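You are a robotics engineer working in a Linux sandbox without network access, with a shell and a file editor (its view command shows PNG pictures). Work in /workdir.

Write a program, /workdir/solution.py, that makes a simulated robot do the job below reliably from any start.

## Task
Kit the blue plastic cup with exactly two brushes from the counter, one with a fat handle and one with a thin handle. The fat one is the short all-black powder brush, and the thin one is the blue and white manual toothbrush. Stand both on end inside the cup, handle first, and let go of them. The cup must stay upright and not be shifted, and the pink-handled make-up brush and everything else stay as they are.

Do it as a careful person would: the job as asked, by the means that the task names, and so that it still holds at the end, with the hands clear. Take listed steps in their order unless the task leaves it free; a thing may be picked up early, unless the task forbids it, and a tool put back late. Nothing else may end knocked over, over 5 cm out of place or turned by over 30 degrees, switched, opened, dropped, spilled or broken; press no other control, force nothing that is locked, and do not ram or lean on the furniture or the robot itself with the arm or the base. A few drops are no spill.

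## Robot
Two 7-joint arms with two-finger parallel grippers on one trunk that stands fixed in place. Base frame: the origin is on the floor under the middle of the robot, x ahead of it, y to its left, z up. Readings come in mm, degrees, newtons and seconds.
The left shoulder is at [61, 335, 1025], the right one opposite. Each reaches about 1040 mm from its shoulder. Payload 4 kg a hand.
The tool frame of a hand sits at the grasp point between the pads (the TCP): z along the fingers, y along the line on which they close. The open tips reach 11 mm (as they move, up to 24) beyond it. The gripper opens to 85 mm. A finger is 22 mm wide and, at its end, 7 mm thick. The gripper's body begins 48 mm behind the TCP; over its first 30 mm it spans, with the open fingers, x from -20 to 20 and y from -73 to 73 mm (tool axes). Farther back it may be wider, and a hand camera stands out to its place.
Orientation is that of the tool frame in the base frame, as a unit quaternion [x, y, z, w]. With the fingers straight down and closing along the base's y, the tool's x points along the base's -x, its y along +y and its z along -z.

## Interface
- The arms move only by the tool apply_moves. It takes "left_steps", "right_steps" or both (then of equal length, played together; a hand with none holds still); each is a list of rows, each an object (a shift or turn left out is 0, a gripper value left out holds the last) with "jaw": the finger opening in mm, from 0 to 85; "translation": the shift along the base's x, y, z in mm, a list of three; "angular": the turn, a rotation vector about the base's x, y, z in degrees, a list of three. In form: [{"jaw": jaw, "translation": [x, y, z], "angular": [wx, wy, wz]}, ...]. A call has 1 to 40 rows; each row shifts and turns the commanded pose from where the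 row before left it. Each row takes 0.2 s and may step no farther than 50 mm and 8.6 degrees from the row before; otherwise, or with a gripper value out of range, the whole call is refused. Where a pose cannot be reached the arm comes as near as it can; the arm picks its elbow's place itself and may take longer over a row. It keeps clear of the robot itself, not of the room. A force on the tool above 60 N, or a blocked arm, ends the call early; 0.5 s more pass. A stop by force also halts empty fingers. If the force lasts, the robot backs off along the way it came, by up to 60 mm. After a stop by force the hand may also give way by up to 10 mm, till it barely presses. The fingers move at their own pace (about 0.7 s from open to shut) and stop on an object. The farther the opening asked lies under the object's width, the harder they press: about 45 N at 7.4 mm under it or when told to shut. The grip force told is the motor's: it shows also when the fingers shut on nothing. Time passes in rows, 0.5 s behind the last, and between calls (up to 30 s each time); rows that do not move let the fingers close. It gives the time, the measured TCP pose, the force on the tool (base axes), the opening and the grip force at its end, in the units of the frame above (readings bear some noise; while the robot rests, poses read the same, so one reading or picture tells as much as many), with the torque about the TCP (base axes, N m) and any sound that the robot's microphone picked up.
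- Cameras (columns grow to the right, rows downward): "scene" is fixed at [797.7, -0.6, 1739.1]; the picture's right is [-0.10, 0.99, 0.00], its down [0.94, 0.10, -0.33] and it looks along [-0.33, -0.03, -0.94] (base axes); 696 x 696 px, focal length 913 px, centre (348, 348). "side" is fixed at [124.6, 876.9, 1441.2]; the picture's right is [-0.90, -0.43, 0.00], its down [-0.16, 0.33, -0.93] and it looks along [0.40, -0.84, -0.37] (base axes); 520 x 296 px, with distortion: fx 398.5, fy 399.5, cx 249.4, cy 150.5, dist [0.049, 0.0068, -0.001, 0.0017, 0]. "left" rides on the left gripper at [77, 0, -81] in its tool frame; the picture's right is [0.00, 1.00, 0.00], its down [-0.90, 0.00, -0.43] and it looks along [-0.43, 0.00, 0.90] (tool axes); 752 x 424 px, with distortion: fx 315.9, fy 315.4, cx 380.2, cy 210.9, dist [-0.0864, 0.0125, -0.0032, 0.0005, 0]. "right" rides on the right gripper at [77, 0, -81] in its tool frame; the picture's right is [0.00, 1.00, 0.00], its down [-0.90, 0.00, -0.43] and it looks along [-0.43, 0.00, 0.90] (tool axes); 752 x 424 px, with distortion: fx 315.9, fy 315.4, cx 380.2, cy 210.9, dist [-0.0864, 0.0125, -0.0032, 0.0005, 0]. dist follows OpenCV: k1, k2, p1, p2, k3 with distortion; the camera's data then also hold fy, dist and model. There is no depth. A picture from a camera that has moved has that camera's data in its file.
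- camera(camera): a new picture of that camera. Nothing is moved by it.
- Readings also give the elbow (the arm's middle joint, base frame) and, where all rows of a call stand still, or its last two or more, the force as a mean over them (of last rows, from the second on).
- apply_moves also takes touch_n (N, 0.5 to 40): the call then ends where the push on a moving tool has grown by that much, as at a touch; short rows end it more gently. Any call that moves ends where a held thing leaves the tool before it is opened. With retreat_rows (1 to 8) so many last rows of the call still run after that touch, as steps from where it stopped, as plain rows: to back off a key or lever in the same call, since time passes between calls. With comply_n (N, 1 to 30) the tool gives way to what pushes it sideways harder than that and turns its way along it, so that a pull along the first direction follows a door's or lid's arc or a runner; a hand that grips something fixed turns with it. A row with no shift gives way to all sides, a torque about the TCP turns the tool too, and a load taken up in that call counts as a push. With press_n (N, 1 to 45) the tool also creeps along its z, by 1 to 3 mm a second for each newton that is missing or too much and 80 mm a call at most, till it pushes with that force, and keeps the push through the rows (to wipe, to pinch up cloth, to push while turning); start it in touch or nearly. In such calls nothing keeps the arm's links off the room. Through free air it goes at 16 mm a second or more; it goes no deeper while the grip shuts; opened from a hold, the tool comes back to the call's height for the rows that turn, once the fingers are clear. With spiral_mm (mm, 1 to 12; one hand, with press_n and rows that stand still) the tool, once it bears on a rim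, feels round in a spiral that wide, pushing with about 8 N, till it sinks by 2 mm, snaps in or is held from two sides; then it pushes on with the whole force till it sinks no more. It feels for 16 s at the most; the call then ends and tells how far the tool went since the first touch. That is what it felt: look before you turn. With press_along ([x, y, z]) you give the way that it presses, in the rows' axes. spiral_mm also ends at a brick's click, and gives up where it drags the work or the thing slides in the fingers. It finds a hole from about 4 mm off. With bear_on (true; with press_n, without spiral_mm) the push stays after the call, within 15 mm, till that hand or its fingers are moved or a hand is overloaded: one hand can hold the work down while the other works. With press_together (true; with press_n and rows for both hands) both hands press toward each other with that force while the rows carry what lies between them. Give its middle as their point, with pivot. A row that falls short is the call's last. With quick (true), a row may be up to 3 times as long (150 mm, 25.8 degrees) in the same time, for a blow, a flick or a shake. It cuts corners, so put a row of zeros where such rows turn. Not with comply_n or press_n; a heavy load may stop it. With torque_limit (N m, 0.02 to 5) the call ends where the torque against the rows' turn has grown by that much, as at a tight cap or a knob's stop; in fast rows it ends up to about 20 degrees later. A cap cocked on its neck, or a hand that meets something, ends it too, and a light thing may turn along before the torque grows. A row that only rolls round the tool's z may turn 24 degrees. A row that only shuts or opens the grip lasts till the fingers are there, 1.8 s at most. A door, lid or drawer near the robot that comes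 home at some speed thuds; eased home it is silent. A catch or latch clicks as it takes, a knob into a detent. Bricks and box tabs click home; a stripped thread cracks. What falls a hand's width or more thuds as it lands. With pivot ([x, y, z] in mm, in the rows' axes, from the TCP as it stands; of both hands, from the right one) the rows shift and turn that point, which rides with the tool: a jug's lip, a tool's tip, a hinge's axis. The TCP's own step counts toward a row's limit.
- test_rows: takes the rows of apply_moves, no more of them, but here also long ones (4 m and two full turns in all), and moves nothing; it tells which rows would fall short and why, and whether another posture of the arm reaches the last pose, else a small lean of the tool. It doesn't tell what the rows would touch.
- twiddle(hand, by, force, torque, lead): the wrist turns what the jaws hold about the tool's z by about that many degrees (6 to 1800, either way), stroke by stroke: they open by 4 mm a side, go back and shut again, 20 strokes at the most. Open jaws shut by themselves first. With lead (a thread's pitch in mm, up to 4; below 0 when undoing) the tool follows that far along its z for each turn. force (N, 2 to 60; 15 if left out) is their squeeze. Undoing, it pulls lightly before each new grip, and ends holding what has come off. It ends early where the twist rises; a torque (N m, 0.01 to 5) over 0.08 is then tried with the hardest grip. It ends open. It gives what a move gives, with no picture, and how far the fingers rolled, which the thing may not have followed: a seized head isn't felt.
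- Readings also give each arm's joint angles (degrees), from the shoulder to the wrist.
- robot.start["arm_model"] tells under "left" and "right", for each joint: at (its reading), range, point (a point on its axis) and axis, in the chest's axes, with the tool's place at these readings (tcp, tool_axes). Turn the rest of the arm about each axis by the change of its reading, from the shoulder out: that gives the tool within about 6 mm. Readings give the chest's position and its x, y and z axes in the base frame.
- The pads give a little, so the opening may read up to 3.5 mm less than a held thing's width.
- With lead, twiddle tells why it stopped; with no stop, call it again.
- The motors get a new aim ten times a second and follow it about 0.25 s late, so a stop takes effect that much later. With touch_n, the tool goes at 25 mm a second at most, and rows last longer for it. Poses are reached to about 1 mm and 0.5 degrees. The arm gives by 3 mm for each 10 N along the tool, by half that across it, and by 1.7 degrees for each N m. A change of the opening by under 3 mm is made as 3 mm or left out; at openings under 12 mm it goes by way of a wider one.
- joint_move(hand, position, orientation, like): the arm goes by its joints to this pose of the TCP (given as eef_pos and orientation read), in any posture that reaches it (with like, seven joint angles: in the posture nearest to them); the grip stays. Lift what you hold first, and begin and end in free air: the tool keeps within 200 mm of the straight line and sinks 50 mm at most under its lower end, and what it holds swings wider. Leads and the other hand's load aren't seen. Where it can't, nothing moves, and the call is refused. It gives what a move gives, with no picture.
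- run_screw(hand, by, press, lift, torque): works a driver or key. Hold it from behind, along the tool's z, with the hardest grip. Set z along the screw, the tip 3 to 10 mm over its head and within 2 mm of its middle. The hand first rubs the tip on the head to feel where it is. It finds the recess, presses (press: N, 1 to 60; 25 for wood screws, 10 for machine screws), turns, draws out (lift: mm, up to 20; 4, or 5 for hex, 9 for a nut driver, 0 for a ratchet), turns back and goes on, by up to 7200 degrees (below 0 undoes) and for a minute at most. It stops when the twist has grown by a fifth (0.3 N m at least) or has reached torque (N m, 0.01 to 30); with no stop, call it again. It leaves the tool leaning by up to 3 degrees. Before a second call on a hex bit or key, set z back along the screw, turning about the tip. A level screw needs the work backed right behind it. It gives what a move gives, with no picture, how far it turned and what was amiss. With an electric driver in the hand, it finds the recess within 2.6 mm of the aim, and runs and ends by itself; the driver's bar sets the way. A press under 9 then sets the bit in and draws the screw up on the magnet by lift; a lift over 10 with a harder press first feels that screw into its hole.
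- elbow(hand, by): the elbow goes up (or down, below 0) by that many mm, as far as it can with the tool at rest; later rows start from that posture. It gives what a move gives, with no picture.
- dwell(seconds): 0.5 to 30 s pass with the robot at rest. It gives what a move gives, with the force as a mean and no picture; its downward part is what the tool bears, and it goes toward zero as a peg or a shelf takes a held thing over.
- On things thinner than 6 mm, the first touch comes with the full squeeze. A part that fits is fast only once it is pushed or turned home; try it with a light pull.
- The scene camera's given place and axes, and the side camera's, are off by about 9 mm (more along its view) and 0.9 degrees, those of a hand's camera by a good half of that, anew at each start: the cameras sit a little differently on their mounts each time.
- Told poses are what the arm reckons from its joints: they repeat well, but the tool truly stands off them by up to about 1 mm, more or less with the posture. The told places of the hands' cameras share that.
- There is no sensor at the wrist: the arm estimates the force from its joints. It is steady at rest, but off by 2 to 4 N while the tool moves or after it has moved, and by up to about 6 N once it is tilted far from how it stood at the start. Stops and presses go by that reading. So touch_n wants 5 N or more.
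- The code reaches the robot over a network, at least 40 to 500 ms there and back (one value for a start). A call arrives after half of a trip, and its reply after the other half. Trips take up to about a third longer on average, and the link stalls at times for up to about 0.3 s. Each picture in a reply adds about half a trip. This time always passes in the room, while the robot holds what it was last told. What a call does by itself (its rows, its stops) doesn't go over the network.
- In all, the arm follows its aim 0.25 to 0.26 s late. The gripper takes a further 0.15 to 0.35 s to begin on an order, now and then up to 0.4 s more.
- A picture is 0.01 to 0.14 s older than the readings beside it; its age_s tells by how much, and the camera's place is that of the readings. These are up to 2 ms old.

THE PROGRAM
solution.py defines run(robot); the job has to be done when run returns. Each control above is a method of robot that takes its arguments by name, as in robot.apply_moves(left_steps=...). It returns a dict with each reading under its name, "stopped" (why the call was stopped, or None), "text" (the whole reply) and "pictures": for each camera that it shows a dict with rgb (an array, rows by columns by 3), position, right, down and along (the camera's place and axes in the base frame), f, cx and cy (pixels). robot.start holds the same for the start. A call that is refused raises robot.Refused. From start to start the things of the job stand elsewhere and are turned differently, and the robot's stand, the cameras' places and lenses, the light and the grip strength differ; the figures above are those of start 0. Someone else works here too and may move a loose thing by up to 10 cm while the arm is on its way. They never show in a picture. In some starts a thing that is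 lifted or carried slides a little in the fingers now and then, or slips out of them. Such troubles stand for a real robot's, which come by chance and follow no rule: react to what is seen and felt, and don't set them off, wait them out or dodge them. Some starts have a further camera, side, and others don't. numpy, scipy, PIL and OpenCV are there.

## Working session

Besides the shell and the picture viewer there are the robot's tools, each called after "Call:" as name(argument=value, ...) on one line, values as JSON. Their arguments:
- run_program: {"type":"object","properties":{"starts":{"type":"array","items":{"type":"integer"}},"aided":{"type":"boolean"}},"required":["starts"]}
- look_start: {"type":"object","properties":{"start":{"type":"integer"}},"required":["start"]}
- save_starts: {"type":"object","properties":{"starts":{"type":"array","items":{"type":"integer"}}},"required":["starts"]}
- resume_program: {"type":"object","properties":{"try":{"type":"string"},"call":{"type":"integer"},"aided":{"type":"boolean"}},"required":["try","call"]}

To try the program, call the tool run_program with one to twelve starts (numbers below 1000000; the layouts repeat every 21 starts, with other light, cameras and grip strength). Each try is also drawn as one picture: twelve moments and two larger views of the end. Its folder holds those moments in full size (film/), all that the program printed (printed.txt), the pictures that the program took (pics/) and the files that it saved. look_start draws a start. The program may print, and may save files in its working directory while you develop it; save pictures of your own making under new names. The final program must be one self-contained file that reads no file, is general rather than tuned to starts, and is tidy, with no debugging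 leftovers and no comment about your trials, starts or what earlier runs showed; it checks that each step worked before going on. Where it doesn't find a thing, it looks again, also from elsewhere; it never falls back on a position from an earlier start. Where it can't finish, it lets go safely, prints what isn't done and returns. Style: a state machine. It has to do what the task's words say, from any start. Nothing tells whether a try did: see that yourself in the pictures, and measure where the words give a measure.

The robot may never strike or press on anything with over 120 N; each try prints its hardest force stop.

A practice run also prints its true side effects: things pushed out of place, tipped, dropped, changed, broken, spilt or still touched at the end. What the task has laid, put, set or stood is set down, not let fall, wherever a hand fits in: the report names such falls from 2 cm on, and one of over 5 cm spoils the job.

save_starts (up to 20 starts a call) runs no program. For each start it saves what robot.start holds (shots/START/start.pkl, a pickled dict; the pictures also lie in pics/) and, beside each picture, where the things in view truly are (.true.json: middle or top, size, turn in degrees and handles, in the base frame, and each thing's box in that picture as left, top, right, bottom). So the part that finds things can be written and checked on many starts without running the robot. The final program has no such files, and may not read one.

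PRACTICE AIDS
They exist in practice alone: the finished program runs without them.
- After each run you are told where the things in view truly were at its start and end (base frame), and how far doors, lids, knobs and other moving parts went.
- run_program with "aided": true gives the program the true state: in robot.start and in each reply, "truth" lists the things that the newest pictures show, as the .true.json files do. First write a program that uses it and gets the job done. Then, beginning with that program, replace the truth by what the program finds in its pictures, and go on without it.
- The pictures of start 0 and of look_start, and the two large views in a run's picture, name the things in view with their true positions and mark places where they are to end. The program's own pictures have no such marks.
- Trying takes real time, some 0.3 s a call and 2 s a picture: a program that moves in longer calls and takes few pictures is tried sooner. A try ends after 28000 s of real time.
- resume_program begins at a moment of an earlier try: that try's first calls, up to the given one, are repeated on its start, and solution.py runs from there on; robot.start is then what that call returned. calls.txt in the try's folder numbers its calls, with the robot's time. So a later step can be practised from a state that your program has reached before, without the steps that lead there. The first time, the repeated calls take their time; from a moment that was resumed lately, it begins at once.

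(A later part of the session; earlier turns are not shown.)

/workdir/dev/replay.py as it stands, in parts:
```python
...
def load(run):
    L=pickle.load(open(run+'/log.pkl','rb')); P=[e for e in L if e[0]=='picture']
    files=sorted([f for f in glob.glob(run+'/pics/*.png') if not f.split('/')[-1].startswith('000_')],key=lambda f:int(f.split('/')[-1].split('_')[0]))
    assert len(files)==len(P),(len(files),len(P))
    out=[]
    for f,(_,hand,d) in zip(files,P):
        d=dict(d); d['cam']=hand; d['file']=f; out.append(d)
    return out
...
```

```bash
cd /workdir && cat src/h_job.py; cat dev/wrap.py; cat dev/brief.sh
```

```text
# ---------------------------------------------------------------- the job

# Places, azimuths and dips of the left hand; the right hand mirrors them.
LOOKOUTS = (((680, 170, 1090), -15, 50), ((640, 270, 1140), -30, 48),
            ((720, 130, 1130), 5, 40), ((600, 190, 1150), 0, 60))
PARKING = ((440, 420, 1220), -10, 50)
HOVER_HEIGHT = 55.0
MOST_VISITS = 14          # to one state with one brush
MOST_STEPS = 300


class State(Enum):
    SURVEY = auto()      # find the cup and the next brush
    PLAN = auto()        # choose a hand and a grasp
    APPROACH = auto()    # go over the brush, looking on the way
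    TAKE = auto()        # go down, shut the fingers and lift
    CARRY = auto()       # turn the brush upright and bring it over the cup
    AIM = auto()         # measure how it sits in the fingers, and line it up
    LOWER = auto()       # lower it to the cup's floor
    RELEASE = auto()     # let go and draw back
    VERIFY = auto()      # see what stands in the cup
    LAY_DOWN = auto()    # put the brush on the counter
    RECOVER = auto()     # get clear after a setback
    FINISH = auto()      # park the hands
    DONE = auto()


def mirrored(hand, place, azimuth, dip):
    return pose(np.multiply(place, (1, SIDES[hand], 1)), pointing(azimuth * SIDES[hand], dip))


def apart(brush, a, b):
    """How far the brush's handle, in one pose, lies beside its axis in the other."""
    return np.linalg.norm(moved(np.linalg.inv(b) @ a, brush.spine[:24])[:, :2], axis=1).max()


class Job:
    """The state machine: each state is a method of its name that returns the next state."""

    def __init__(self, robot):
        self.robot, self.rig, self.scene = robot, Rig(robot), Scene()
        self.faults = {}          # what is amiss, by brush
        self.visits = Counter()   # by state and brush
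        self.brush = None         # the brush being worked on
        self.lying = None         # its pose on the counter
        self.grasp = None         # how it is taken
        self.held = None          # its pose in the tool frame, while it is held
        self.way = None           # how it goes into the cup
        self.posts = None         # places still to try for the watching hand
        self.let_go = {}          # poses in which brushes were let go in the cup

    def run(self):
        state = State.SURVEY
        for _ in range(MOST_STEPS):
            if state is State.DONE:
                break
            state = self.step(state)
        self.report()

    def step(self, state):
        self.visits[state, self.brush] += 1
        if self.visits[state, self.brush] > MOST_VISITS and self.brush not in self.faults:
            self.faults[self.brush] = f'too many tries in {state.name}'
            return State.RECOVER
        try:
            return getattr(self, state.name.lower())()
        except (Setback, self.robot.Refused) as setback:
            print(f'Setback in {state.name}: {setback}')
            return State.RECOVER

    def report(self):
        for brush in BRUSHES:
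            if brush in self.scene.standing and brush not in self.faults:
                print(f'The {brush.name} stands in the cup.')
            else:
                print(f'Not done with the {brush.name}: {self.faults.get(brush, "too many setbacks")}.')

    # ---- moving

    @property
    def hand(self):
        return self.grasp.hand

    @property
    def cruise(self):
        return LOOKOUTS[0][0][2] if self.scene.counter is None else self.scene.counter + CRUISE_HEIGHT

    def try_travel(self, hand, goal, then=(), step=40):
        path = self.rig.route(hand, goal, self.cruise, then, step)
        if path:
            self.rig.follow(hand, path)
        return bool(path)

    def park(self, hand):
        goal = mirrored(hand, *PARKING)
        if distance(self.rig.tool(hand)[:3, 3], goal[:3, 3]) > 20 and not self.try_travel(hand, goal):
            self.rig.jump(hand, goal, self.cruise)

    def travel(self, hand, goal):
        """Bring an empty hand to goal, by way of its parking place if need be."""
        if not self.try_travel(hand, goal):
            self.park(hand)
            if not self.try_travel(hand, goal):
                raise Setback(f'the {hand} arm finds no way')

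    def shift_hand(self, shift, step=25):
        self.rig.move(self.hand, drawn_in(self.hand, shifted(self.rig.tool(self.hand), shift)), step=step)

    def withdraw(self):
        """Draw the fingers back from the cup along their own length."""
        back = -self.rig.tool(self.hand)[:3, 2]
        self.shift_hand(40 * back, step=6)
        self.shift_hand(70 * back)

    def touch_down(self, goal):
        """Lower the hand, by way of goal, until it touches, and ease off; tell how high the finger tips were."""
        self.rig.feel(self.hand, shifted(goal, -10 * UP))
        touched = self.rig.tool(self.hand)
        self.shift_hand(8 * UP)
        return lowest_point(touched, self.rig.gap(self.hand))

    def holds(self):
        """Whether the fingers still have the brush between them."""
        return self.held is not None and self.brush.widths[0] < self.rig.gap(self.hand) < self.brush.widths[1]

    def check_hold(self):
        if not self.holds():
            raise Setback(f'the {self.brush.name} is not in the fingers')

    # ---- looking

    def without_brushes(self, views):
        """The views without the brushes that stand in the cup or are held."""
        frames = dict(self.scene.standing)
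        if self.held is not None:
            frames[self.brush] = self.rig.tool(self.hand) @ self.held
        for brush, frame in frames.items():
            views = [view.without(view.cover(brush.parts, frame, 4)) for view in views]
        return views

    def without_cup(self, views, mouth=False):
        """The views without the cup; with mouth, what shows through its opening stays."""
        frame = pose(self.scene.cup)
        return [view.without(view.cover(CUP_PARTS, frame, 2) & ~view.cover([CUP_MOUTH] * mouth, frame))
                for view in views]

    def see_cup(self, views):
        """Find the cup anew; tell how far it is from where it was, or None if it isn't seen."""
        cup = find_cup(self.without_brushes(views), self.scene.counter)
        if cup is None:
            return None
        if self.scene.counter is None:
            self.scene.cup = cup
            self.scene.note_height(cup[2])
        shift = distance(cup, self.scene.cup)
        self.scene.move_cup(cup)
        return shift

    def see_lying(self, views):
        """Find the brush on the counter and map what lies round it; tell whether it is seen."""
        views = self.without_cup(self.without_brushes(views))
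        lying = find_lying(views, self.brush, self.scene.counter)
        if lying is not None:
            self.lying = lying
            self.scene.map_clutter(views, self.brush, lying)
        return lying is not None

    def see_standing(self, views, brush):
        """Look for the brush in the cup and note how it stands; tell whether it is seen."""
        expected = self.scene.standing.get(brush, self.let_go.get(brush, pose(self.scene.cup)))
        frame = find_standing(self.without_cup(views, mouth=True), brush, self.scene.cup, expected)
        if frame is not None:
            self.scene.standing[brush] = frame
        return frame is not None

    def see_held(self, views):
        """Measure how the brush sits in the fingers; tell how far it has slid, or None if it isn't seen."""
        held = find_held(self.without_cup(views, mouth=True), self.brush, self.rig.tool(self.hand), self.held)
        if held is None:
            return None
        slide, self.held = apart(self.brush, held, self.held), held
        return slide

    def both_views(self):
        return [self.rig.view(hand) for hand in SIDES]

    def look_out(self, lookout):
        """Bring both hands, open, to a lookout. Gives their views, once their cameras are calibrated."""
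        for hand in sorted(SIDES, key=lambda hand: SIDES[hand] * self.rig.tool(hand)[1, 3]):
            self.travel(hand, mirrored(hand, *lookout))
            if hand in self.rig.corrections:
                self.rig.set_jaw(hand, 85)
            else:
                self.rig.calibrate(hand)
        return self.both_views() if len(self.rig.corrections) == len(SIDES) else []

    def post_watcher(self):
        """Bring the free hand to the next place from which it can watch the cup."""
        watcher = other(self.hand)
        self.rig.set_jaw(watcher, 85)
        return any(self.try_travel(watcher, post) for post in self.posts)

    # ---- choosing

    def grip(self):
        return grip_of(self.grasp, self.brush, self.lying, self.scene.counter)

    def choices(self):
        """Grasps that lead into the cup, then those that allow laying the brush in a handier place."""
        grasps = rank_grasps(self.scene, self.brush, self.lying)
        yield from direct_grasps(self.scene, self.brush, grasps)
        places = list(islice(handy_places(self.scene, self.brush, self.lying), 150))
        for cost, grasp, grip in grasps[:60]:
            if next(layings(self.scene, grasp.hand, self.brush, grip.held, places), None) is not None:
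                yield cost, grasp, grip

    # ---- states

    def survey(self):
        waiting = [brush for brush in BRUSHES if brush not in self.scene.standing and brush not in self.faults]
        if not waiting:
            return State.FINISH
        if self.brush is not waiting[0]:
            self.brush, self.lying = waiting[0], None
        fault = 'no upright cup is to be seen'
        for lookout in LOOKOUTS:
            views = self.look_out(lookout)
            if self.see_cup(views) is None:
                continue
            fault = 'it is not to be seen'
            if not self.scene.top.any():
                self.scene.map_top(views)
            if self.see_lying(views):
                return State.PLAN
            if self.lying is not None and self.see_standing(views, self.brush):
                return State.SURVEY
        self.faults[self.brush] = fault
        return State.SURVEY

    def plan(self):
        for _, grasp, grip in self.choices():
            self.park(other(grasp.hand))
            if self.rig.route(grasp.hand, grip.tool, self.cruise):
                self.grasp = grasp
                return State.APPROACH
        self.faults[self.brush] = 'no hand can get at it'
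        return State.SURVEY

    def approach(self):
        for height in (CRUISE_HEIGHT, HOVER_HEIGHT):
            planned = self.grip()
            goal = drawn_in(self.hand, shifted(planned.tool, UP * height))
            if height == CRUISE_HEIGHT:
                self.travel(self.hand, goal)
                self.rig.set_jaw(self.hand, 85)
            else:
                self.rig.set_jaw(self.hand, planned.opening)
                self.rig.move(self.hand, goal)
            views = [self.rig.view(self.hand)]
            self.see_cup(views)
            if not self.see_lying(views):
                return State.SURVEY
            grip = self.grip()
            room = grip_room(self.scene, self.hand, grip, self.brush, self.lying)
            if distance(grip.tool[:3, 3], planned.tool[:3, 3]) > 12 or room < LEAST_ROOM - 2:
                return State.PLAN
        return State.TAKE

    def take(self):
        grip = self.grip()
        self.rig.move(self.hand, drawn_in(self.hand, shifted(grip.tool, UP * HOVER_HEIGHT)))
        height = self.touch_down(grip.tool)
        error = UP * (height - self.scene.counter)
        if error[2] > 8 or not lies_at(self.rig.view(self.hand), self.brush, shifted(self.lying, error)):
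            return State.APPROACH
        self.rig.move(self.hand, shifted(grip.tool, error), step=6)
        self.scene.note_height(height)
        self.rig.set_jaw(self.hand, 0)
        self.held = grip.held
        self.let_go.pop(self.brush, None)
        if not self.holds():
            self.held = None
            self.rig.set_jaw(self.hand, grip.opening)
            return State.APPROACH
        self.shift_hand(UP * HOVER_HEIGHT, step=12)
        self.check_hold()
        return State.LAY_DOWN if self.grasp.backward else State.CARRY

    def carry(self):
        self.park(other(self.hand))
        for way in rank_insertions(self.scene, self.hand, self.brush, self.held):
            posts = list(side_views(self.scene, other(self.hand), way.azimuth))
            top, low = way.tools[0], way.tools[-1]
            then = [rolled(top, 12), rolled(top, -12), *way.tools, shifted(low, -110 * low[:3, 2])]
            if posts and self.try_travel(self.hand, top, then, step=25):
                self.check_hold()
                self.way, self.posts = way, iter(posts)
                if self.post_watcher():
                    return State.AIM
        return State.LAY_DOWN

    def aim(self):
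        views = self.both_views()
        self.check_hold()
        shift = self.see_cup(views)
        if shift is not None and shift > 25:
            return State.CARRY
        if shift is None or self.see_held(views) is None:
            return State.AIM if self.post_watcher() else State.LAY_DOWN
        for brush in self.let_go:
            self.see_standing(views, brush)
        choice = (self.scene, self.hand, self.brush, self.held, self.way.azimuth)
        way = insertion_at(*choice, self.way.values)
        if way.cost > self.way.cost + 0.7:
            way = min(way, best_insertion(*choice), key=lambda each: each.cost)
        if way.cost > WORST_INSERTION or not self.rig.can_follow(self.hand, way.tools):
            return State.CARRY
        off = apart(self.brush, self.rig.tool(self.hand) @ self.held, way.tools[0] @ self.held)
        self.way = way
        self.rig.move(self.hand, way.tools[0], step=12)
        return State.LOWER if off < 9 else State.AIM

    def lower(self):
        tools = self.way.tools
        blocked = self.rig.feel(self.hand, *tools[1:4])
        self.check_hold()
        if not blocked:
            views = self.both_views()
            blocked = any(change is not None and change > 5 for change in (self.see_cup(views), self.see_held(views)))
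        if not blocked:
            self.rig.feel(self.hand, *tools[4:])
            self.check_hold()
            blocked = self.rig.tool(self.hand)[2, 3] > tools[-1][2, 3] + 8
        if not blocked:
            return State.RELEASE
        height = self.rig.tool(self.hand)[2, 3]
        self.rig.move(self.hand, *[tool for tool in tools[:0:-1] if tool[2, 3] > height], tools[0], step=8)
        return State.AIM

    def release(self):
        self.let_go[self.brush] = self.rig.tool(self.hand) @ self.held
        self.held = None
        self.rig.set_jaw(self.hand, self.brush.release)
        self.withdraw()
        return State.VERIFY

    def verify(self):
        self.rig.set_jaw(self.hand, 85)
        views = self.both_views()
        nearer = 'left' if self.scene.cup[1] > 0 else 'right'
        self.park(other(nearer))
        if self.try_travel(nearer, top_view(self.scene, nearer)):
            views.append(self.rig.view(nearer))
        self.see_cup(views)
        for brush in self.let_go:
            if self.see_standing(views, brush):
                self.faults.pop(brush, None)
            else:
                self.scene.standing.pop(brush, None)
        return State.SURVEY

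    def lay_down(self):
        self.park(other(self.hand))
        scene, brush = self.scene, self.brush
        for places in (handy_places(scene, brush, self.lying), free_places(scene, brush, self.lying), [self.lying]):
            for goal in islice(layings(scene, self.hand, brush, self.held, places), 6):
                hover = drawn_in(self.hand, shifted(goal, UP * HOVER_HEIGHT))
                if self.try_travel(self.hand, hover, [goal], step=25):
                    self.check_hold()
                    self.touch_down(goal)
                    self.shift_hand(UP * (SKIM - 8), step=6)
                    self.held = None
                    self.rig.set_jaw(self.hand, brush.opening)
                    self.shift_hand(UP * HOVER_HEIGHT, step=12)
                    return State.SURVEY
        raise Setback(f'there is no place to lay the {brush.name}')

    def recover(self):
        if self.grasp is None:
            return State.SURVEY
        self.rig.play(self.hand, [{}, {}])
        if self.holds():
            return State.LAY_DOWN if self.brush in self.faults or self.grasp.backward else State.CARRY
        self.held = None
        if distance(self.rig.tool(self.hand)[:3, 3], self.scene.cup + UP * CUP_HEIGHT) < 70:
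            self.withdraw()
        return State.SURVEY

    def finish(self):
        for hand in sorted(SIDES, key=lambda hand: -SIDES[hand] * self.rig.tool(hand)[1, 3]):
            self.park(hand)
        return State.DONE


def run(robot):
    Job(robot).run()


# ======== development logging ========
import pickle, time, traceback, os
np.set_printoptions(precision=1, suppress=True, linewidth=200)
_LOG = []; _F = open('dev.txt', 'w'); _TRUTH = {}
def _p(*a): print(*a, file=_F, flush=True)
class _Proxy:
    def __init__(s, r): s._r = r; s.start = r.start; s.Refused = r.Refused; s.note(r.start)
    def note(s, r):
        for t in r.get('truth', []): _TRUTH[t['name']] = t
    def __getattr__(s, n):
        f = getattr(s._r, n)
        def g(**k):
            r = f(**k); s.note(r)
            if n == 'test_rows' and 'every row is in reach' not in r['text']: _p('     test_rows:', r['text'][:260].replace('\n', ' '))
            if n == 'joint_move': _p('     joint_move', k)
            if r.get('stopped'): _p('     stopped:', r['stopped'][:200], 't', r.get('t'))
            if n != 'camera': _LOG.append((n, k, {a: b for a, b in r.items() if a != 'pictures'}))
            return r
        return g
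def _err(name, frame, brush):
    t = _TRUTH.get(name)
    if t is None or frame is None: return ''
    return f"err {moved(frame, UP * brush.length / 2) - t['centre']} tilt {np.degrees(np.arccos(frame[2, 2])):.1f} true {t['tilt']}"
_last = []; _depth = [0]
_bf = best_fit; _ff = fit_outline
def best_fit(*a, **k):
    _depth[0] += 1; f = _bf(*a, **k); _depth[0] -= 1; _last.append(f); return f
def fit_outline(*a, **k):
    f = _ff(*a, **k)
    if not _depth[0]: _last.append(f)
    return f
def _two(): return ' / '.join(f'{f.values} {f.share:.2f} n{f.count} s{f.score:.0f}' for f in _last)
def _q(): return f'share {_last[-1].share:.2f} n {_last[-1].count}' if _last else ''
_fo = lies_at
def lies_at(view, brush, lying):
    _last.clear(); r = _fo(view, brush, lying)
    _p('     lies_at', r, _two()); return r
class _Job(Job):
    def __init__(s, r):
        super().__init__(r); pic = s.rig.picture
        def picture(hand):
            p = pic(hand)
            _LOG.append(('picture', hand, dict(meta={k: v for k, v in p.items() if k != 'rgb'}, readings={a: b for a, b in s.rig.readings.items() if a not in ('pictures', 'arm_model')},
                 state=s.now, brush=s.brush and s.brush.name, held=s.held, lying=s.lying, cup=s.scene.cup, counter=s.scene.counter, hand=s.grasp and s.grasp.hand,
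                 let_go={b.name: f for b, f in s.let_go.items()}, standing={b.name: f for b, f in s.scene.standing.items()}, truth=dict(_TRUTH), corrections=dict(s.rig.corrections))))
            return p
        s.rig.picture = picture
    def step(s, state):
        s.now = state.name; t0 = time.time()
        _p(f"{state.name} {s.brush and s.brush.name} t={s.rig.readings['t']} pic#{sum(e[0] == 'picture' for e in _LOG)}")
        n = super().step(state)
        if state is State.PLAN and n is State.APPROACH: _p('    ', tuple(s.grasp), 'room', round(float(grip_room(s.scene, s.hand, s.grip(), s.brush, s.lying)), 1))
        if state in (State.CARRY, State.AIM) and s.way: _p('     way', round(float(s.way.cost), 1), 'az', round(s.way.azimuth), s.way.values, 'q', s.rig.readings[s.hand + '_joint angles'])
        if state in (State.TAKE, State.LOWER): _p('     gap', s.rig.gap(s.hand), 'tcp', s.rig.tool(s.hand)[:3, 3], 'F', s.rig.readings[s.hand + '_force'], 'off', s.rig.tool(s.hand)[:3, 3] - s.way.tools[-1][:3, 3] if state is State.LOWER else '')
        return n
    def touch_down(s, goal):
        r = super().touch_down(goal); _p('     touch_down', r, s.rig.tool(s.hand)[:3, 3] - goal[:3, 3], 'counter', round(s.scene.counter, 1)); return r
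    def see_cup(s, v):
        _last.clear(); r = super().see_cup(v); t = _TRUTH.get('plastic cup')
        _p('     cup', r if r is None else round(r, 1), s.scene.cup, _q(), '' if t is None or r is None else f"err {s.scene.cup + 50 * UP - t['centre']}"); return r
    def see_lying(s, v):
        _last.clear(); r = super().see_lying(v)
        _p('     lying', r, *([moved(s.lying, UP * s.brush.length / 2), round(azimuth_of(s.lying[:3, 2]), 1), _err(s.brush.name, s.lying, s.brush)] if r else []), [round(f.share, 2) for f in _last]); return r
    def see_standing(s, v, b):
        _last.clear(); r = super().see_standing(v, b); _p('     standing', b.name, r, _two(), _err(b.name, s.scene.standing.get(b), b)); return r
    def see_held(s, v):
        _last.clear(); r = super().see_held(v); _p('     held', r if r is None else round(r, 1), _two(), _err(s.brush.name, s.rig.tool(s.hand) @ s.held, s.brush)); return r
def run(robot):
    t0 = time.time()
    try: _Job(_Proxy(robot)).run()
    except Exception: traceback.print_exc(); _p(traceback.format_exc())
    finally:
        pickle.dump(_LOG, open('log.pkl', 'wb')); _p('real', round(time.time() - t0), 'cpu', round(time.process_time()))
#!/bin/sh
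for r in "$@"; do echo "== $r"; grep -v 'stopped in row.*changed by' $r/dev.txt | sed -e 's/lying True \(.*\) \[[0-9., ]*\]$/lying True \1/' -e 's/(1 is at the shoulder)//' -e 's/another posture of the arm reaches the last pose/other posture/' -e 's/  */ /g' | grep -v '^ cup [0-2]\.' | cut -c1-210; done
```

```bash
cd /workdir && ls runs | tail -30; ls runs/012_* -d | head -1 | xargs ls; for r in runs/012_*116*; do cat $r/dev.txt | cut -c1-260; done
```

```text
008_start14
008_start16
008_start18
008_start19
008_start2
008_start20
008_start3
008_start5
008_start7
008_start8
009_start13
010_start13
011_start0
011_start10
011_start13
011_start18
011_start2
011_start34
012_start106
012_start108
012_start109
012_start110
012_start111
012_start112
012_start113
012_start114
012_start116
012_start117
012_start119
012_start120
calls.txt
dev.txt
film
film.png
log.pkl
pics
printed.txt
solution.py
SURVEY None t=0.0 pic#0
     cup 0.0 [770.4  62.  859.1] share 0.91 n 145 err [-0.6 -1.  -0.9]
     lying True [ 660.5 -171.4  871.4] -179.9 err [-3.5 -1.4 -0.6] tilt 86.4 true 86 [0.92, 0.41, 0.2, 0.3, 0.23, 0.23, 0.6, 0.49]
PLAN powder brush t=22.5 pic#6
     ('right', False, 87, 40, 0) room 22.7
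APPROACH powder brush t=38.4 pic#6
     cup 0.5 [770.7  62.4 859.1] share 0.97 n 77 err [-0.3 -0.6 -0.9]
     lying True [ 661.4 -170.9  871.1] -179.9 err [-2.6 -0.9 -0.9] tilt 86.4 true 86 [1.0, 0.58, 0.52, 0.49, 0.38, 0.41, 0.35, 0.35]
     cup 0.5 [770.5  62.  859.3] share 0.92 n 110 err [-0.5 -1.  -0.7]
     lying True [ 661.8 -171.1  871.1] -179.8 err [-2.2 -1.1 -0.9] tilt 86.4 true 86 [0.92, 0.42, 0.36, 0.29, 0.38, 0.16, 0.2, 0.29]
PLAN powder brush t=47.4 pic#8
     ('right', False, 87, 56, 0) room 8.8
APPROACH powder brush t=47.4 pic#8
     cup 0.6 [770.8  62.5 859.1] share 0.97 n 83 err [-0.2 -0.5 -0.9]
     lying True [ 660.3 -171.   871.1] -179.9 err [-3.7 -1.  -0.9] tilt 86.4 true 86 [1.0, 0.55, 0.65, 0.54, 0.33, 0.5, 0.29, 0.28]
     cup 1.0 [770.4  61.5 859.2] share 0.96 n 101 err [-0.6 -1.5 -0.8]
     lying True [ 661.7 -171.2  871.1] -179.9 err [-2.3 -1.2 -0.9] tilt 86.4 true 86 [0.93, 0.44, 0.27, 0.1, 0.36, 0.26, 0.11, 0.04]
TAKE powder brush t=66.8 pic#10
     stopped: stopped in row 11 (right hand): the force on the tool changed by as much as was asked; the commanded pose now lies on the row's line, as far along as the tool got t 73.3
     touch_down 859.9232431193169 [ 0.7 -0.3  6.4] counter 859.1
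     lies_at True [-0.2 -0.1  0.1] 0.81 n133 s107
     gap 18.5 tcp [ 642.3 -171.3  942.6] F [2.5, -1.8, -1.1] off 
CARRY powder brush t=80.3 pic#11
     way 6.1 az 47 [-12.1  -1.   10.8  15.    0.7  17.8] q [19.6, 41.0, -2.7, 68.8, -48.3, 26.2, -117.5]
AIM powder brush t=91.9 pic#11
     cup 1.3 [769.9  61.9 860.3] share 0.97 n 133 err [-1.1 -1.1  0.3]
     held 4.2 [ 0.   1.2 -0.  -0.6  0.8  0.4 -0.7 -0. ] 0.81 n110 s90 / [-0.   2.3  0.1 -0.6  0.8  0.4 -1.  -0. ] 0.91 n124 s113 err [-1.1 -1.3  2.4] tilt 0.9 true 1
     way 6.6 az 47 [-12.1  -1.   10.8  15.    0.7  17.8] q [16.0, 41.2, -9.0, 70.6, -47.9, 22.3, -115.0]
LOWER powder brush t=95.5 pic#13
     cup 0.3 [769.8  61.6 860.2] share 0.98 n 181 err [-1.2 -1.4  0.2]
     held 0.7 [ 0.2 -0.1 -0.3 -0.   0.  -0.2 -0.  -0.1] 0.82 n69 s57 / [ 0.3 -1.3 -0.4 -1.1 -1.  -0.1 -0.1 -0. ] 0.87 n74 s64 err [-0.9 -1.2  3. ] tilt 7.5 true 7
     gap 18.2 tcp [768.2  59.7 959.1] F [-0.6, -0.8, -1.6] off [ 0.2  0.4 -0.7]
RELEASE powder brush t=103.3 pic#15
VERIFY powder brush t=109.0 pic#15
     cup 1.2 [770.4  62.5 859.8] share 0.89 n 227 err [-0.6 -0.5 -0.2]
     standing powder brush True [-3.2 -9.  13.9 14.2  2.3 -0.8] 0.75 n85 s63 / [-1.9 -8.4 13.7 14.2  2.   5.6] 0.75 n83 s62 err [ 1.4 -0.4  1.3] tilt 17.1 true 18
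SURVEY powder brush t=123.1 pic#18
     cup 0.7 [770.8  61.9 859.7] share 0.91 n 122 err [-0.2 -1.1 -0.3]
     lying True [700.1  41.4 865.9] 90.4 err [ 3.1 -1.6 -0.1] tilt 90.0 true 89 [0.19, 0.27, 0.16, 0.33, 0.75, 0.45, 0.06, 0.07]
PLAN toothbrush t=131.7 pic#20
     test_rows: left hand would fall short: row 7, 8, 9, 10, 11 (row 7: joint 7 at its end (1 is at the shoulder); short by 8.0 mm and 8.0 degrees; another posture of the arm reaches the last pose)
     ('left', False, 135, 48, 0) room 11.9
APPROACH toothbrush t=146.2 pic#20
     test_rows: left hand would fall short: row 6, 7, 8, 9, 10, 11 (row 6: joint 7 at its end (1 is at the shoulder); short by 4.0 mm and 3.0 degrees; another posture of the arm reaches the last pose)
     cup 1.3 [772.1  61.8 859.5] share 0.81 n 47 err [ 1.1 -1.2 -0.5]
     lying True [701.   31.7 866. ] 90.2 err [  4.  -11.3  -0. ] tilt 90.0 true 89 [0.8, 0.46, 0.25, 0.25, 0.22, 0.19, 0.17, 0.19]
     cup None [772.1  61.8 859.5] share 0.20 n 28 
     lying True [700.6  40.9 866. ] 90.1 err [ 3.6 -2.1 -0. ] tilt 90.0 true 89 [0.77, 0.37]
TAKE toothbrush t=165.7 pic#22
     stopped: stopped in row 11 (left hand): the force on the tool changed by as much as was asked; the commanded pose now lies on the row's line, as far along as the tool got t 172.5
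     touch_down 860.284498149401 [-0.  -0.4  7.1] counter 859.5
     lies_at True [-0.2 -0.1  0.1] 0.69 n167 s115
     stopped: stopped in row 6 (left hand): the held thing left the tool; the commanded pose is now the measured one t 179.3
     gap 0.0 tcp [700.1  92.3 942.2] F [0.9, -0.1, 0.6] off 
RECOVER toothbrush t=179.3 pic#23
SURVEY toothbrush t=180.6 pic#23
     test_rows: left hand would fall short: row 14 (row 14: joint 1, 5, 7 at its end (1 is at the shoulder); short by 3.0 mm and 5.0 degrees; another posture of the arm reaches the last pose)
     cup 1.3 [770.9  61.9 860. ] share 0.92 n 121 err [-0.1 -1.1  0. ]
     lying True [714.   43.7 866.4] 88.3 err [ -4.  -10.3   0.4] tilt 90.0 true 89 [0.8, 0.52, 0.37, 0.27, 0.12, 0.32, 0.5, 0.54]
PLAN toothbrush t=197.6 pic#25
     ('right', True, 70, 56, 0) room 8.2
APPROACH toothbrush t=209.4 pic#25
     cup 0.3 [770.9  62.1 859.9] share 0.78 n 43 err [-0.1 -0.9 -0.1]
     lying True [714.3  51.9 866.4] 88.1 err [-3.7 -2.1  0.4] tilt 90.0 true 89 [0.83, 0.55, 0.22, 0.31, 0.27, 0.22, 0.27, 0.26]
     cup 1.3 [770.9  62.2 861.2] share 0.74 n 100 err [-0.1 -0.8  1.2]
     lying True [714.9  51.3 866.5] 88.5 err [-3.1 -2.7  0.5] tilt 90.0 true 89 [0.83, 0.4]
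TAKE toothbrush t=221.4 pic#27
     stopped: stopped in row 11 (right hand): the force on the tool changed by as much as was asked; the commanded pose now lies on the row's line, as far along as the tool got t 228.0
     touch_down 859.6402047346266 [-1.   0.4  6. ] counter 859.9
     lies_at True [ 0.  -0.1  0.2] 0.74 n172 s128
     gap 9.9 tcp [714.5  23.  942.4] F [1.5, 0.0, -0.9] off 
LAY_DOWN toothbrush t=235.1 pic#28
     stopped: stopped in row 11 (right hand): the force on the tool changed by as much as was asked; the commanded pose now lies on the row's line, as far along as the tool got t 244.4
     touch_down 861.3571696013146 [0.5 0.8 8.9] counter 859.8
SURVEY toothbrush t=250.7 pic#28
     cup 1.5 [770.7  61.6 859.9] share 0.90 n 120 err [-0.3 -1.4 -0.1]
     lying True [655.4  52.7 866.3] 89.1 err [ -4.6 -10.3   0.3] tilt 90.0 true 89 [0.76, 0.47, 0.17, 0.23, 0.1, 0.31, 0.11, 0.13]
PLAN toothbrush t=261.1 pic#30
     test_rows: left hand would fall short: row 7, 8, 9, 10, 11 (row 7: joint 7 at its end (1 is at the shoulder); short by 8.0 mm and 8.0 degrees; another posture of the arm reaches the last pose)
     ('left', False, 128, 48, 0) room 46.4
APPROACH toothbrush t=275.4 pic#30
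     test_rows: left hand would fall short: row 7, 8, 9, 10, 11 (row 7: joint 7 at its end (1 is at the shoulder); short by 8.0 mm and 8.0 degrees; another posture of the arm reaches the last pose)
     cup 0.7 [771.4  61.6 859.8] share 0.96 n 53 err [ 0.4 -1.4 -0.2]
     lying True [656.2  60.7 866.3] 89.2 err [-3.8 -2.3  0.3] tilt 90.0 true 89 [0.82, 0.53, 0.27, 0.24, 0.19, 0.24, 0.1, 0.14]
     cup 1.8 [770.   62.6 860.2] share 0.77 n 126 err [-1.  -0.4  0.2]
     lying True [656.7  61.  866.3] 89.4 err [-3.3 -2.   0.3] tilt 90.0 true 89 [0.85, 0.39, 0.18, 0.13, 0.65, 0.73]
TAKE toothbrush t=294.1 pic#32
     stopped: stopped in row 11 (left hand): the force on the tool changed by as much as was asked; the commanded pose now lies on the row's line, as far along as the tool got t 301.4
     touch_down 860.3135419077776 [ 0.3 -0.1  7.8] counter 859.8
     lies_at True [-0.3  0.1  0.3] 0.74 n178 s131
     stopped: stopped in row 5 (left hand): the held thing left the tool; the commanded pose is now the measured one t 308.2
     gap 0.0 tcp [657.2 106.1 937. ] F [2.2, 0.0, 1.2] off 
RECOVER toothbrush t=308.2 pic#33
SURVEY toothbrush t=309.4 pic#33
     test_rows: left hand would fall short: row 14 (row 14: joint 1, 5, 7 at its end (1 is at the shoulder); short by 4.0 mm and 5.0 degrees; another posture of the arm reaches the last pose)
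     cup 1.2 [770.7  61.7 860. ] share 0.92 n 122 err [-0.3 -1.3  0. ]
     lying True [638.4  64.3 866.4] 88.8 err [ 3.4 -0.7  0.4] tilt 90.0 true 89 [0.14, 0.31, 0.17, 0.2, 0.7, 0.51, 0.12, 0.14]
PLAN toothbrush t=326.4 pic#35
     test_rows: left hand would fall short: row 7, 8, 9, 10, 11 (row 7: joint 7 at its end (1 is at the shoulder); short by 6.0 mm and 7.0 degrees; another posture of the arm reaches the last pose)
     ('left', False, 128, 48, 0) room 66.4
APPROACH toothbrush t=340.1 pic#35
     test_rows: left hand would fall short: row 7, 8, 9, 10, 11 (row 7: joint 7 at its end (1 is at the shoulder); short by 7.0 mm and 8.0 degrees; another posture of the arm reaches the last pose)
     cup 1.2 [771.8  61.3 860. ] share 0.98 n 50 err [ 0.8 -1.7 -0. ]
     lying True [639.6  63.2 866.4] 88.8 err [ 4.6 -1.8  0.4] tilt 90.0 true 89 [0.8, 0.45, 0.23, 0.23, 0.29, 0.27, 0.13, 0.2]
     cup 2.6 [769.7  62.9 860.1] share 0.72 n 111 err [-1.3 -0.1  0.1]
     lying True [639.4  63.9 866.4] 88.6 err [ 4.4 -1.1  0.4] tilt 90.0 true 89 [0.81, 0.36, 0.15, 0.17]
TAKE toothbrush t=358.6 pic#37
     stopped: stopped in row 11 (left hand): the force on the tool changed by as much as was asked; the commanded pose now lies on the row's line, as far along as the tool got t 365.5
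     touch_down 860.1537786890124 [0.  0.6 7.4] counter 859.9
     lies_at True [-0.2 -0.2  0.1] 0.71 n175 s124
     gap 5.9 tcp [640.4 107.9 941.3] F [0.9, 0.8, -0.3] off 
CARRY toothbrush t=372.6 pic#38
     way 2.8 az -39 [-15.3   0.    2.   -1.8  -0.1   2.3] q [149.9, -59.6, 79.0, 79.7, -102.3, -54.6, -20.9]
AIM toothbrush t=386.1 pic#38
     cup 1.0 [770.   61.9 860.1] share 1.00 n 76 err [-1.  -1.1  0.1]
     held 2.2 [-0.4 -1.   0.4  0.9 -0.1  0.  -0.5  0.3] 0.73 n180 s132 / [-0.4 -1.1  0.4  1.2  0.1  0.  -0.3  0.1] 0.75 n183 s137 err [-2.8 -3.7  0.2] tilt 5.3 true 174
     standing powder brush True [-2.3 -7.5 14.4 14.3  1.4  4.3] 0.72 n44 s32 / [-8.2 -4.7 14.5 14.2  1.9 -4.5] 0.64 n38 s24 err [ 1.5 -0.5  1. ] tilt 16.2 true 18
     way 2.8 az -39 [-15.3   0.    2.   -1.8  -0.1   2.3] q [150.8, -59.1, 79.5, 78.5, -103.0, -56.2, -20.7]
LOWER toothbrush t=392.5 pic#40
     cup 0.7 [769.4  62.3 860.3] share 0.98 n 130 err [-1.6 -0.7  0.3]
     held 0.6 [ 0.   0.2 -0.   0.3 -0.1 -0.1 -0.1  0.2] 0.78 n131 s102 / [-0.   0.3 -0.1  0.4  0.  -0.1 -0.1  0.3] 0.74 n126 s93 err [-2.9 -4.2  1.1] tilt 2.3 true 177
     gap 5.9 tcp [739.1  86.1 995.3] F [1.7, 0.6, 3.3] off [-0.4  0.  -0.6]
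RELEASE toothbrush t=404.4 pic#42
VERIFY toothbrush t=410.0 pic#42
     cup 1.0 [770.3  62.1 860. ] share 0.97 n 201 err [-0.7 -0.9  0. ]
     standing powder brush True [-1.8 -5.6 13.5 14.7  1.6  1.8] 0.62 n61 s38 / [-2.2 -8.7 13.5 14.5  2.  -1.5] 0.60 n59 s36 err [1.5 0.8 1.4] tilt 15.1 true 19
     standing toothbrush True [-11.1   8.9 -28.6  15.4   0.1   0.4] 0.88 n140 s122 / [ 15.3  -9.7 -24.9  12.9  -0.3  -2.1] 0.38 n80 s30 err [-5.2 -2.2  0. ] tilt 11.0 true 167
SURVEY toothbrush t=424.5 pic#45
FINISH toothbrush t=424.5 pic#45
real 573 cpu 87
```

```bash
cd /workdir && cat dev/replay.py; cat dev/sub.py
```

```text
exec(open('/workdir/dev/base.py').read())
BR={b.name:b for b in BRUSHES}
def load(run):
    L=pickle.load(open(run+'/log.pkl','rb')); P=[e for e in L if e[0]=='picture']
    files=sorted([f for f in glob.glob(run+'/pics/*.png') if not f.split('/')[-1].startswith('000_')],key=lambda f:int(f.split('/')[-1].split('_')[0]))
    assert len(files)==len(P),(len(files),len(P))
    out=[]
    for f,(_,hand,d) in zip(files,P):
        d=dict(d); d['cam']=hand; d['file']=f; out.append(d)
    return out
def pic_of(d): return dict(d['meta'],rgb=cv2.imread(d['file'])[...,::-1].copy())
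class FakeRobot:
    class Refused(Exception): pass
    def __init__(s,d): s.start=d['readings']
def job_at(d):
    j=Job(FakeRobot(d)); j.rig.corrections=d['corrections']; j.scene.cup=d['cup']; j.scene.counter=d['counter']
    j.scene.standing={BR[n]:f for n,f in d['standing'].items()}; j.brush=BR.get(d['brush']); j.held=d['held']; j.let_go={BR[n]:f for n,f in d.get('let_go',{}).items()}; j.lying=d['lying']
    j.grasp=Grasp(d['hand'],False,0,0,0); return j
def view_of(d):
    j=job_at(d); j.rig.picture=lambda h: pic_of(d); return j.rig.view(d['cam'])
def crop(d,v,centre,half,k,overlays=(),g=0.6):
    u=v.distort(v.project(np.array([centre])))[0]; p=pic_of(d)
    x0=int(np.clip(u[0]-half[0],0,752-2*half[0])); y0=int(np.clip(u[1]-half[1],0,424-2*half[1]))
    im=zoom(p,x0,y0,x0+2*half[0],y0+2*half[1],k,g)
    for parts,frame,col in overlays: draw(im,v,parts,frame,col,k,(x0,y0))
    return im
def nxt(D,i):
    for d in D[i+1:]:
        if d['readings']['t']>D[i]['readings']['t']+1.5 or d['state']!=D[i]['state']: return d
    return D[-1]
def show(run,i,centre='tool',half=(110,150),k=2,after=True):
    D=load(run) if isinstance(run,str) else run
    d=D[i]; v=view_of(d); n=nxt(D,i) if after else d; ov=[]
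    if n['cup'] is not None: ov.append((CUP_PARTS,pose(n['cup']),(0,0,255)))
    ov+=[(BR[b].parts,f,(0,255,255)) for b,f in n['standing'].items()]
    b=BR.get(d['brush'])
    if d['held'] is not None:
        T=tcp(d['readings'],d['hand']); ov.append((b.parts,T@d['held'],(255,0,255)))
        if n['held'] is not None: ov.append((b.parts,T@n['held'],(0,255,0)))
        c=moved(T@d['held'],UP*b.length*0.4)
    elif d['state'] in('APPROACH','TAKE','SURVEY') and n['lying'] is not None:
        ov.append((b.parts,n['lying'],(0,255,0))); c=moved(n['lying'],UP*b.length/2)
    else: c=n['cup']+UP*90
    if centre=='cup': c=n['cup']+UP*70
    return crop(d,v,c,half,k,ov)
def sub(f,a,b):
    f='/workdir/src/'+f if '/' not in f else f
    s=open(f).read(); assert s.count(a)==1,(f,a,s.count(a)); open(f,'w').write(s.replace(a,b))
```

```bash
cd /workdir && cat > dev/t17.py <<'EOF'
import pickle,sys,glob,numpy as np
for run in sys.argv[1:]:
    L=pickle.load(open(run+'/log.pkl','rb'))
    print('==',run)
    for i,(n,k,r) in enumerate(L):
        if n!='apply_moves': continue
        for h in('left','right'):
            rows=k.get(h+'_steps')
            if rows and rows[0].get('jaw')==0.0:
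                print(' shut',h,r['t'],'gap',r[h+'_finger_gap'],'grip',r[h+'_grip_force'],'pos',r[h+'_eef_pos'],'F',r[h+'_force'])
                for n2,k2,r2 in L[i+1:i+8]:
                    if n2=='apply_moves' and h+'_steps' in k2:
                        print('     ->',len(k2[h+'_steps']),r2['t'],'gap',r2[h+'_finger_gap'],'grip',r2[h+'_grip_force'],'pos',r2[h+'_eef_pos'],(r2['stopped'] or '')[:70], [s for s in r2['text'].split('\n') if 'sound' in s or 'hear' in s])
                        if r2['stopped']: break
EOF
python3 dev/t17.py runs/012_start116 runs/012_start117 runs/012_start119 runs/012_start120 runs/012_start106
```

```text
== runs/012_start116
 shut right 78.2 gap 18.5 grip 31.1 pos [642.0, -171.1, 887.0] F [0.8, -1.3, -1.5]
     -> 6 80.3 gap 18.5 grip 31.0 pos [642.3, -171.3, 942.6]  []
     -> 27 87.6 gap 18.2 grip 30.2 pos [767.8, 61.4, 1060.2]  []
 shut left 177.3 gap 5.9 grip 28.5 pos [700.4, 92.3, 887.4] F [3.8, 2.8, 3.4]
     -> 6 179.3 gap 0.0 grip 25.1 pos [700.1, 92.3, 942.2] stopped in row 6 (left hand): the held thing left the tool; the comman ['heard: thud']
 shut right 233.0 gap 9.9 grip 31.2 pos [714.7, 23.2, 887.7] F [0.2, -0.7, -1.7]
     -> 6 235.1 gap 9.9 grip 30.9 pos [714.5, 23.0, 942.4]  []
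     -> 16 240.7 gap 9.6 grip 30.5 pos [656.1, 30.9, 942.3]  []
     -> 11 244.4 gap 9.6 grip 30.7 pos [655.6, 32.2, 887.8] stopped in row 11 (right hand): the force on the tool changed by as mu []
 shut left 306.3 gap 5.9 grip 29.8 pos [656.9, 105.8, 886.0] F [1.8, 0.7, 2.7]
     -> 6 308.2 gap 0.0 grip 24.3 pos [657.2, 106.1, 937.0] stopped in row 5 (left hand): the held thing left the tool; the comman []
 shut left 370.5 gap 5.9 grip 28.9 pos [640.2, 108.3, 886.1] F [1.1, 0.3, 3.4]
     -> 6 372.6 gap 5.9 grip 28.7 pos [640.4, 107.9, 941.3]  []
     -> 29 381.1 gap 5.9 grip 29.5 pos [731.8, 92.6, 1139.1]  []
== runs/012_start117
 shut right 61.1 gap 19.2 grip 40.2 pos [641.5, -170.3, 885.1] F [-0.6, 1.4, 2.2]
     -> 6 63.2 gap 19.2 grip 39.7 pos [641.1, -170.0, 940.8]  []
     -> 32 71.7 gap 18.0 grip 39.4 pos [782.9, 77.2, 1060.8]  []
 shut left 196.8 gap 6.0 grip 38.0 pos [696.9, 176.6, 887.6] F [-2.9, 0.3, -1.5]
     -> 6 198.6 gap 0.0 grip 30.6 pos [696.5, 176.7, 940.7] stopped in row 5 (left hand): the held thing left the tool; the comman []
 shut left 249.8 gap 6.0 grip 38.1 pos [708.8, 177.1, 888.0] F [-2.5, -1.3, -2.4]
     -> 6 252.0 gap 6.0 grip 37.9 pos [708.1, 177.9, 943.1]  []
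     -> 39 255.4 gap 0.0 grip 31.9 pos [708.5, 177.5, 1025.1] stopped in row 4 (left hand): the held thing left the tool; the comman ['heard: thud']
 shut left 302.9 gap 6.0 grip 38.2 pos [704.1, 206.9, 887.5] F [-2.1, 2.1, -1.1]
     -> 6 305.0 gap 6.0 grip 38.1 pos [704.1, 207.5, 942.4]  []
     -> 39 315.5 gap 6.0 grip 38.0 pos [776.0, 86.8, 1144.2]  []
== runs/012_start119
 shut right 50.6 gap 19.1 grip 33.4 pos [641.2, -120.0, 885.7] F [2.3, -2.9, 0.1]
     -> 6 52.5 gap 19.1 grip 33.6 pos [641.5, -120.0, 940.6]  []
     -> 32 60.2 gap 18.1 grip 33.9 pos [754.2, 55.1, 1058.2]  []
 shut left 135.9 gap 6.1 grip 32.5 pos [701.1, 138.0, 886.6] F [-0.6, -0.1, -1.6]
     -> 6 137.7 gap 0.0 grip 27.6 pos [700.5, 137.9, 941.2] stopped in row 6 (left hand): the held thing left the tool; the comman []
 shut left 181.4 gap 6.1 grip 31.8 pos [700.8, 151.0, 886.0] F [-0.9, 0.7, -1.9]
     -> 6 183.2 gap 6.1 grip 32.3 pos [700.5, 151.0, 940.8]  []
     -> 39 193.2 gap 6.1 grip 31.8 pos [759.4, 85.9, 1142.3]  []
== runs/012_start120
 shut right 46.8 gap 18.9 grip 32.3 pos [642.9, -121.3, 886.1] F [1.3, 2.0, -1.4]
     -> 6 48.6 gap 18.4 grip 32.6 pos [642.3, -121.2, 941.3]  []
     -> 27 55.4 gap 17.9 grip 32.9 pos [610.2, 46.2, 1062.2]  []
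 shut left 161.0 gap 6.1 grip 31.2 pos [792.1, 138.7, 886.5] F [-1.8, 2.9, 2.4]
     -> 6 162.7 gap 6.1 grip 31.7 pos [792.2, 139.7, 941.3]  []
     -> 40 172.8 gap 6.1 grip 31.3 pos [570.8, 61.4, 1135.9]  []
== runs/012_start106
 shut left 53.0 gap 18.4 grip 35.6 pos [640.7, -69.8, 886.1] F [-0.4, -3.1, 4.0]
     -> 6 54.8 gap 18.4 grip 36.2 pos [640.7, -69.6, 939.3]  []
     -> 34 63.1 gap 18.4 grip 35.6 pos [791.1, 208.7, 1062.3]  []
 shut left 139.7 gap 6.0 grip 34.0 pos [697.9, 190.5, 883.6] F [0.6, 1.2, 3.3]
     -> 6 141.6 gap 6.0 grip 34.0 pos [698.0, 190.8, 938.7]  []
     -> 39 151.8 gap 6.0 grip 34.1 pos [776.8, 190.4, 1144.0]  []
```

```bash
cd /workdir && grep -n -i '14[01]\.\|139\.' runs/012_start106/calls.txt | cut -c1-200; for r in 110 112 120; do echo == $r; grep -n 'joint_move\|way \|Setback\|test_rows' runs/012_start$r/dev.txt | cut -c1-230; done; grep -c joint_move runs/012_*/dev.txt runs/011_*/dev.txt; cat runs/012_*/printed.txt | sort | uniq -c
```

```text
74:74 139.7 s apply_moves
75:75 141.6 s apply_moves
== 110
17:     way 4.1 az 28 [-8.9 -2.1  3.  12.3  1.4 14.4] q [-22.0, 52.8, -69.6, 60.7, 53.5, 55.0, 174.0]
21:     way 4.8 az 28 [-8.9 -2.1  3.  12.3  1.4 14.4] q [-24.6, 52.0, -69.9, 65.2, 54.6, 49.9, 172.6]
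56:     way 2.4 az -54 [-15.2  -2.8   2.4  -0.2   0.9   6.5] q [28.5, 50.8, 5.9, 34.3, -37.4, 49.5, -139.8]
61:     way 2.4 az -54 [-15.2  -2.8   2.4  -0.2   0.9   6.5] q [28.1, 49.3, 4.7, 38.2, -38.0, 46.6, -136.4]
== 112
17:     way 4.1 az -33 [-7.8 -2.1  3.7 11.5  1.2 15.6] q [-21.3, 52.9, -71.6, 64.9, 52.2, 50.8, 173.1]
21:     way 4.4 az -33 [-13.8   0.1   5.6  15.8  -0.2  14.6] q [-14.9, 55.4, -73.0, 54.9, 55.6, 62.5, 175.2]
25:     way 4.9 az -33 [-13.8   0.1   5.6  15.8  -0.2  14.6] q [-14.9, 55.3, -73.0, 54.8, 55.5, 62.6, 175.3]
50:     way 3.4 az -50 [  5.4 -14.9   3.6   4.   -1.6   2.1] q [-23.0, 50.8, -75.0, 57.1, 36.4, 55.7, -159.3]
55:     way 3.4 az -50 [  5.4 -14.9   3.6   4.   -1.6   2.1] q [-23.9, 51.3, -75.6, 57.9, 35.7, 54.6, -159.3]
== 120
17:     way 4.1 az 53 [-8.9 -2.1  3.  12.3  1.4 14.4] q [60.5, 33.4, 55.5, 83.0, -61.5, 54.8, -116.3]
21:     way 4.6 az 53 [-13.4  -4.3   4.6  16.6   2.9  16.1] q [62.3, 33.4, 56.1, 83.4, -60.9, 52.8, -117.2]
65:     way 3.1 az -10 [-15.4   3.3   2.2  -1.8   1.2   0. ] q [101.6, 32.5, 97.8, 103.1, -49.7, 35.1, -159.1]
70:     way 3.5 az -10 [-17.   -2.5   2.8   2.1  -0.7   5.1] q [100.0, 36.4, 96.6, 100.7, -49.4, 37.5, -162.4]
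75:     way 3.4 az -10 [-17.   -2.5   2.8   2.1  -0.7   5.1] q [100.4, 36.0, 96.7, 101.1, -49.4, 36.8, -161.6]
83:     way 3.4 az -10 [-17.   -2.5   2.8   2.1  -0.7   5.1] q [100.4, 36.5, 97.0, 101.1, -49.7, 37.2, -162.0]
runs/012_start106/dev.txt:0
runs/012_start108/dev.txt:0
runs/012_start109/dev.txt:0
runs/012_start110/dev.txt:0
runs/012_start111/dev.txt:0
runs/012_start112/dev.txt:0
runs/012_start113/dev.txt:0
runs/012_start114/dev.txt:0
runs/012_start116/dev.txt:0
runs/012_start117/dev.txt:0
runs/012_start119/dev.txt:0
runs/012_start120/dev.txt:0
runs/011_start0/dev.txt:0
runs/011_start10/dev.txt:0
runs/011_start13/dev.txt:0
runs/011_start18/dev.txt:0
runs/011_start2/dev.txt:0
runs/011_start34/dev.txt:0
      1 Setback in CARRY: stopped in row 4 (left hand): the held thing left the tool; the commanded pose is now the measured one
      2 Setback in TAKE: stopped in row 5 (left hand): the held thing left the tool; the commanded pose is now the measured one
      2 Setback in TAKE: stopped in row 6 (left hand): the held thing left the tool; the commanded pose is now the measured one
     12 The powder brush stands in the cup.
     12 The toothbrush stands in the cup.
```

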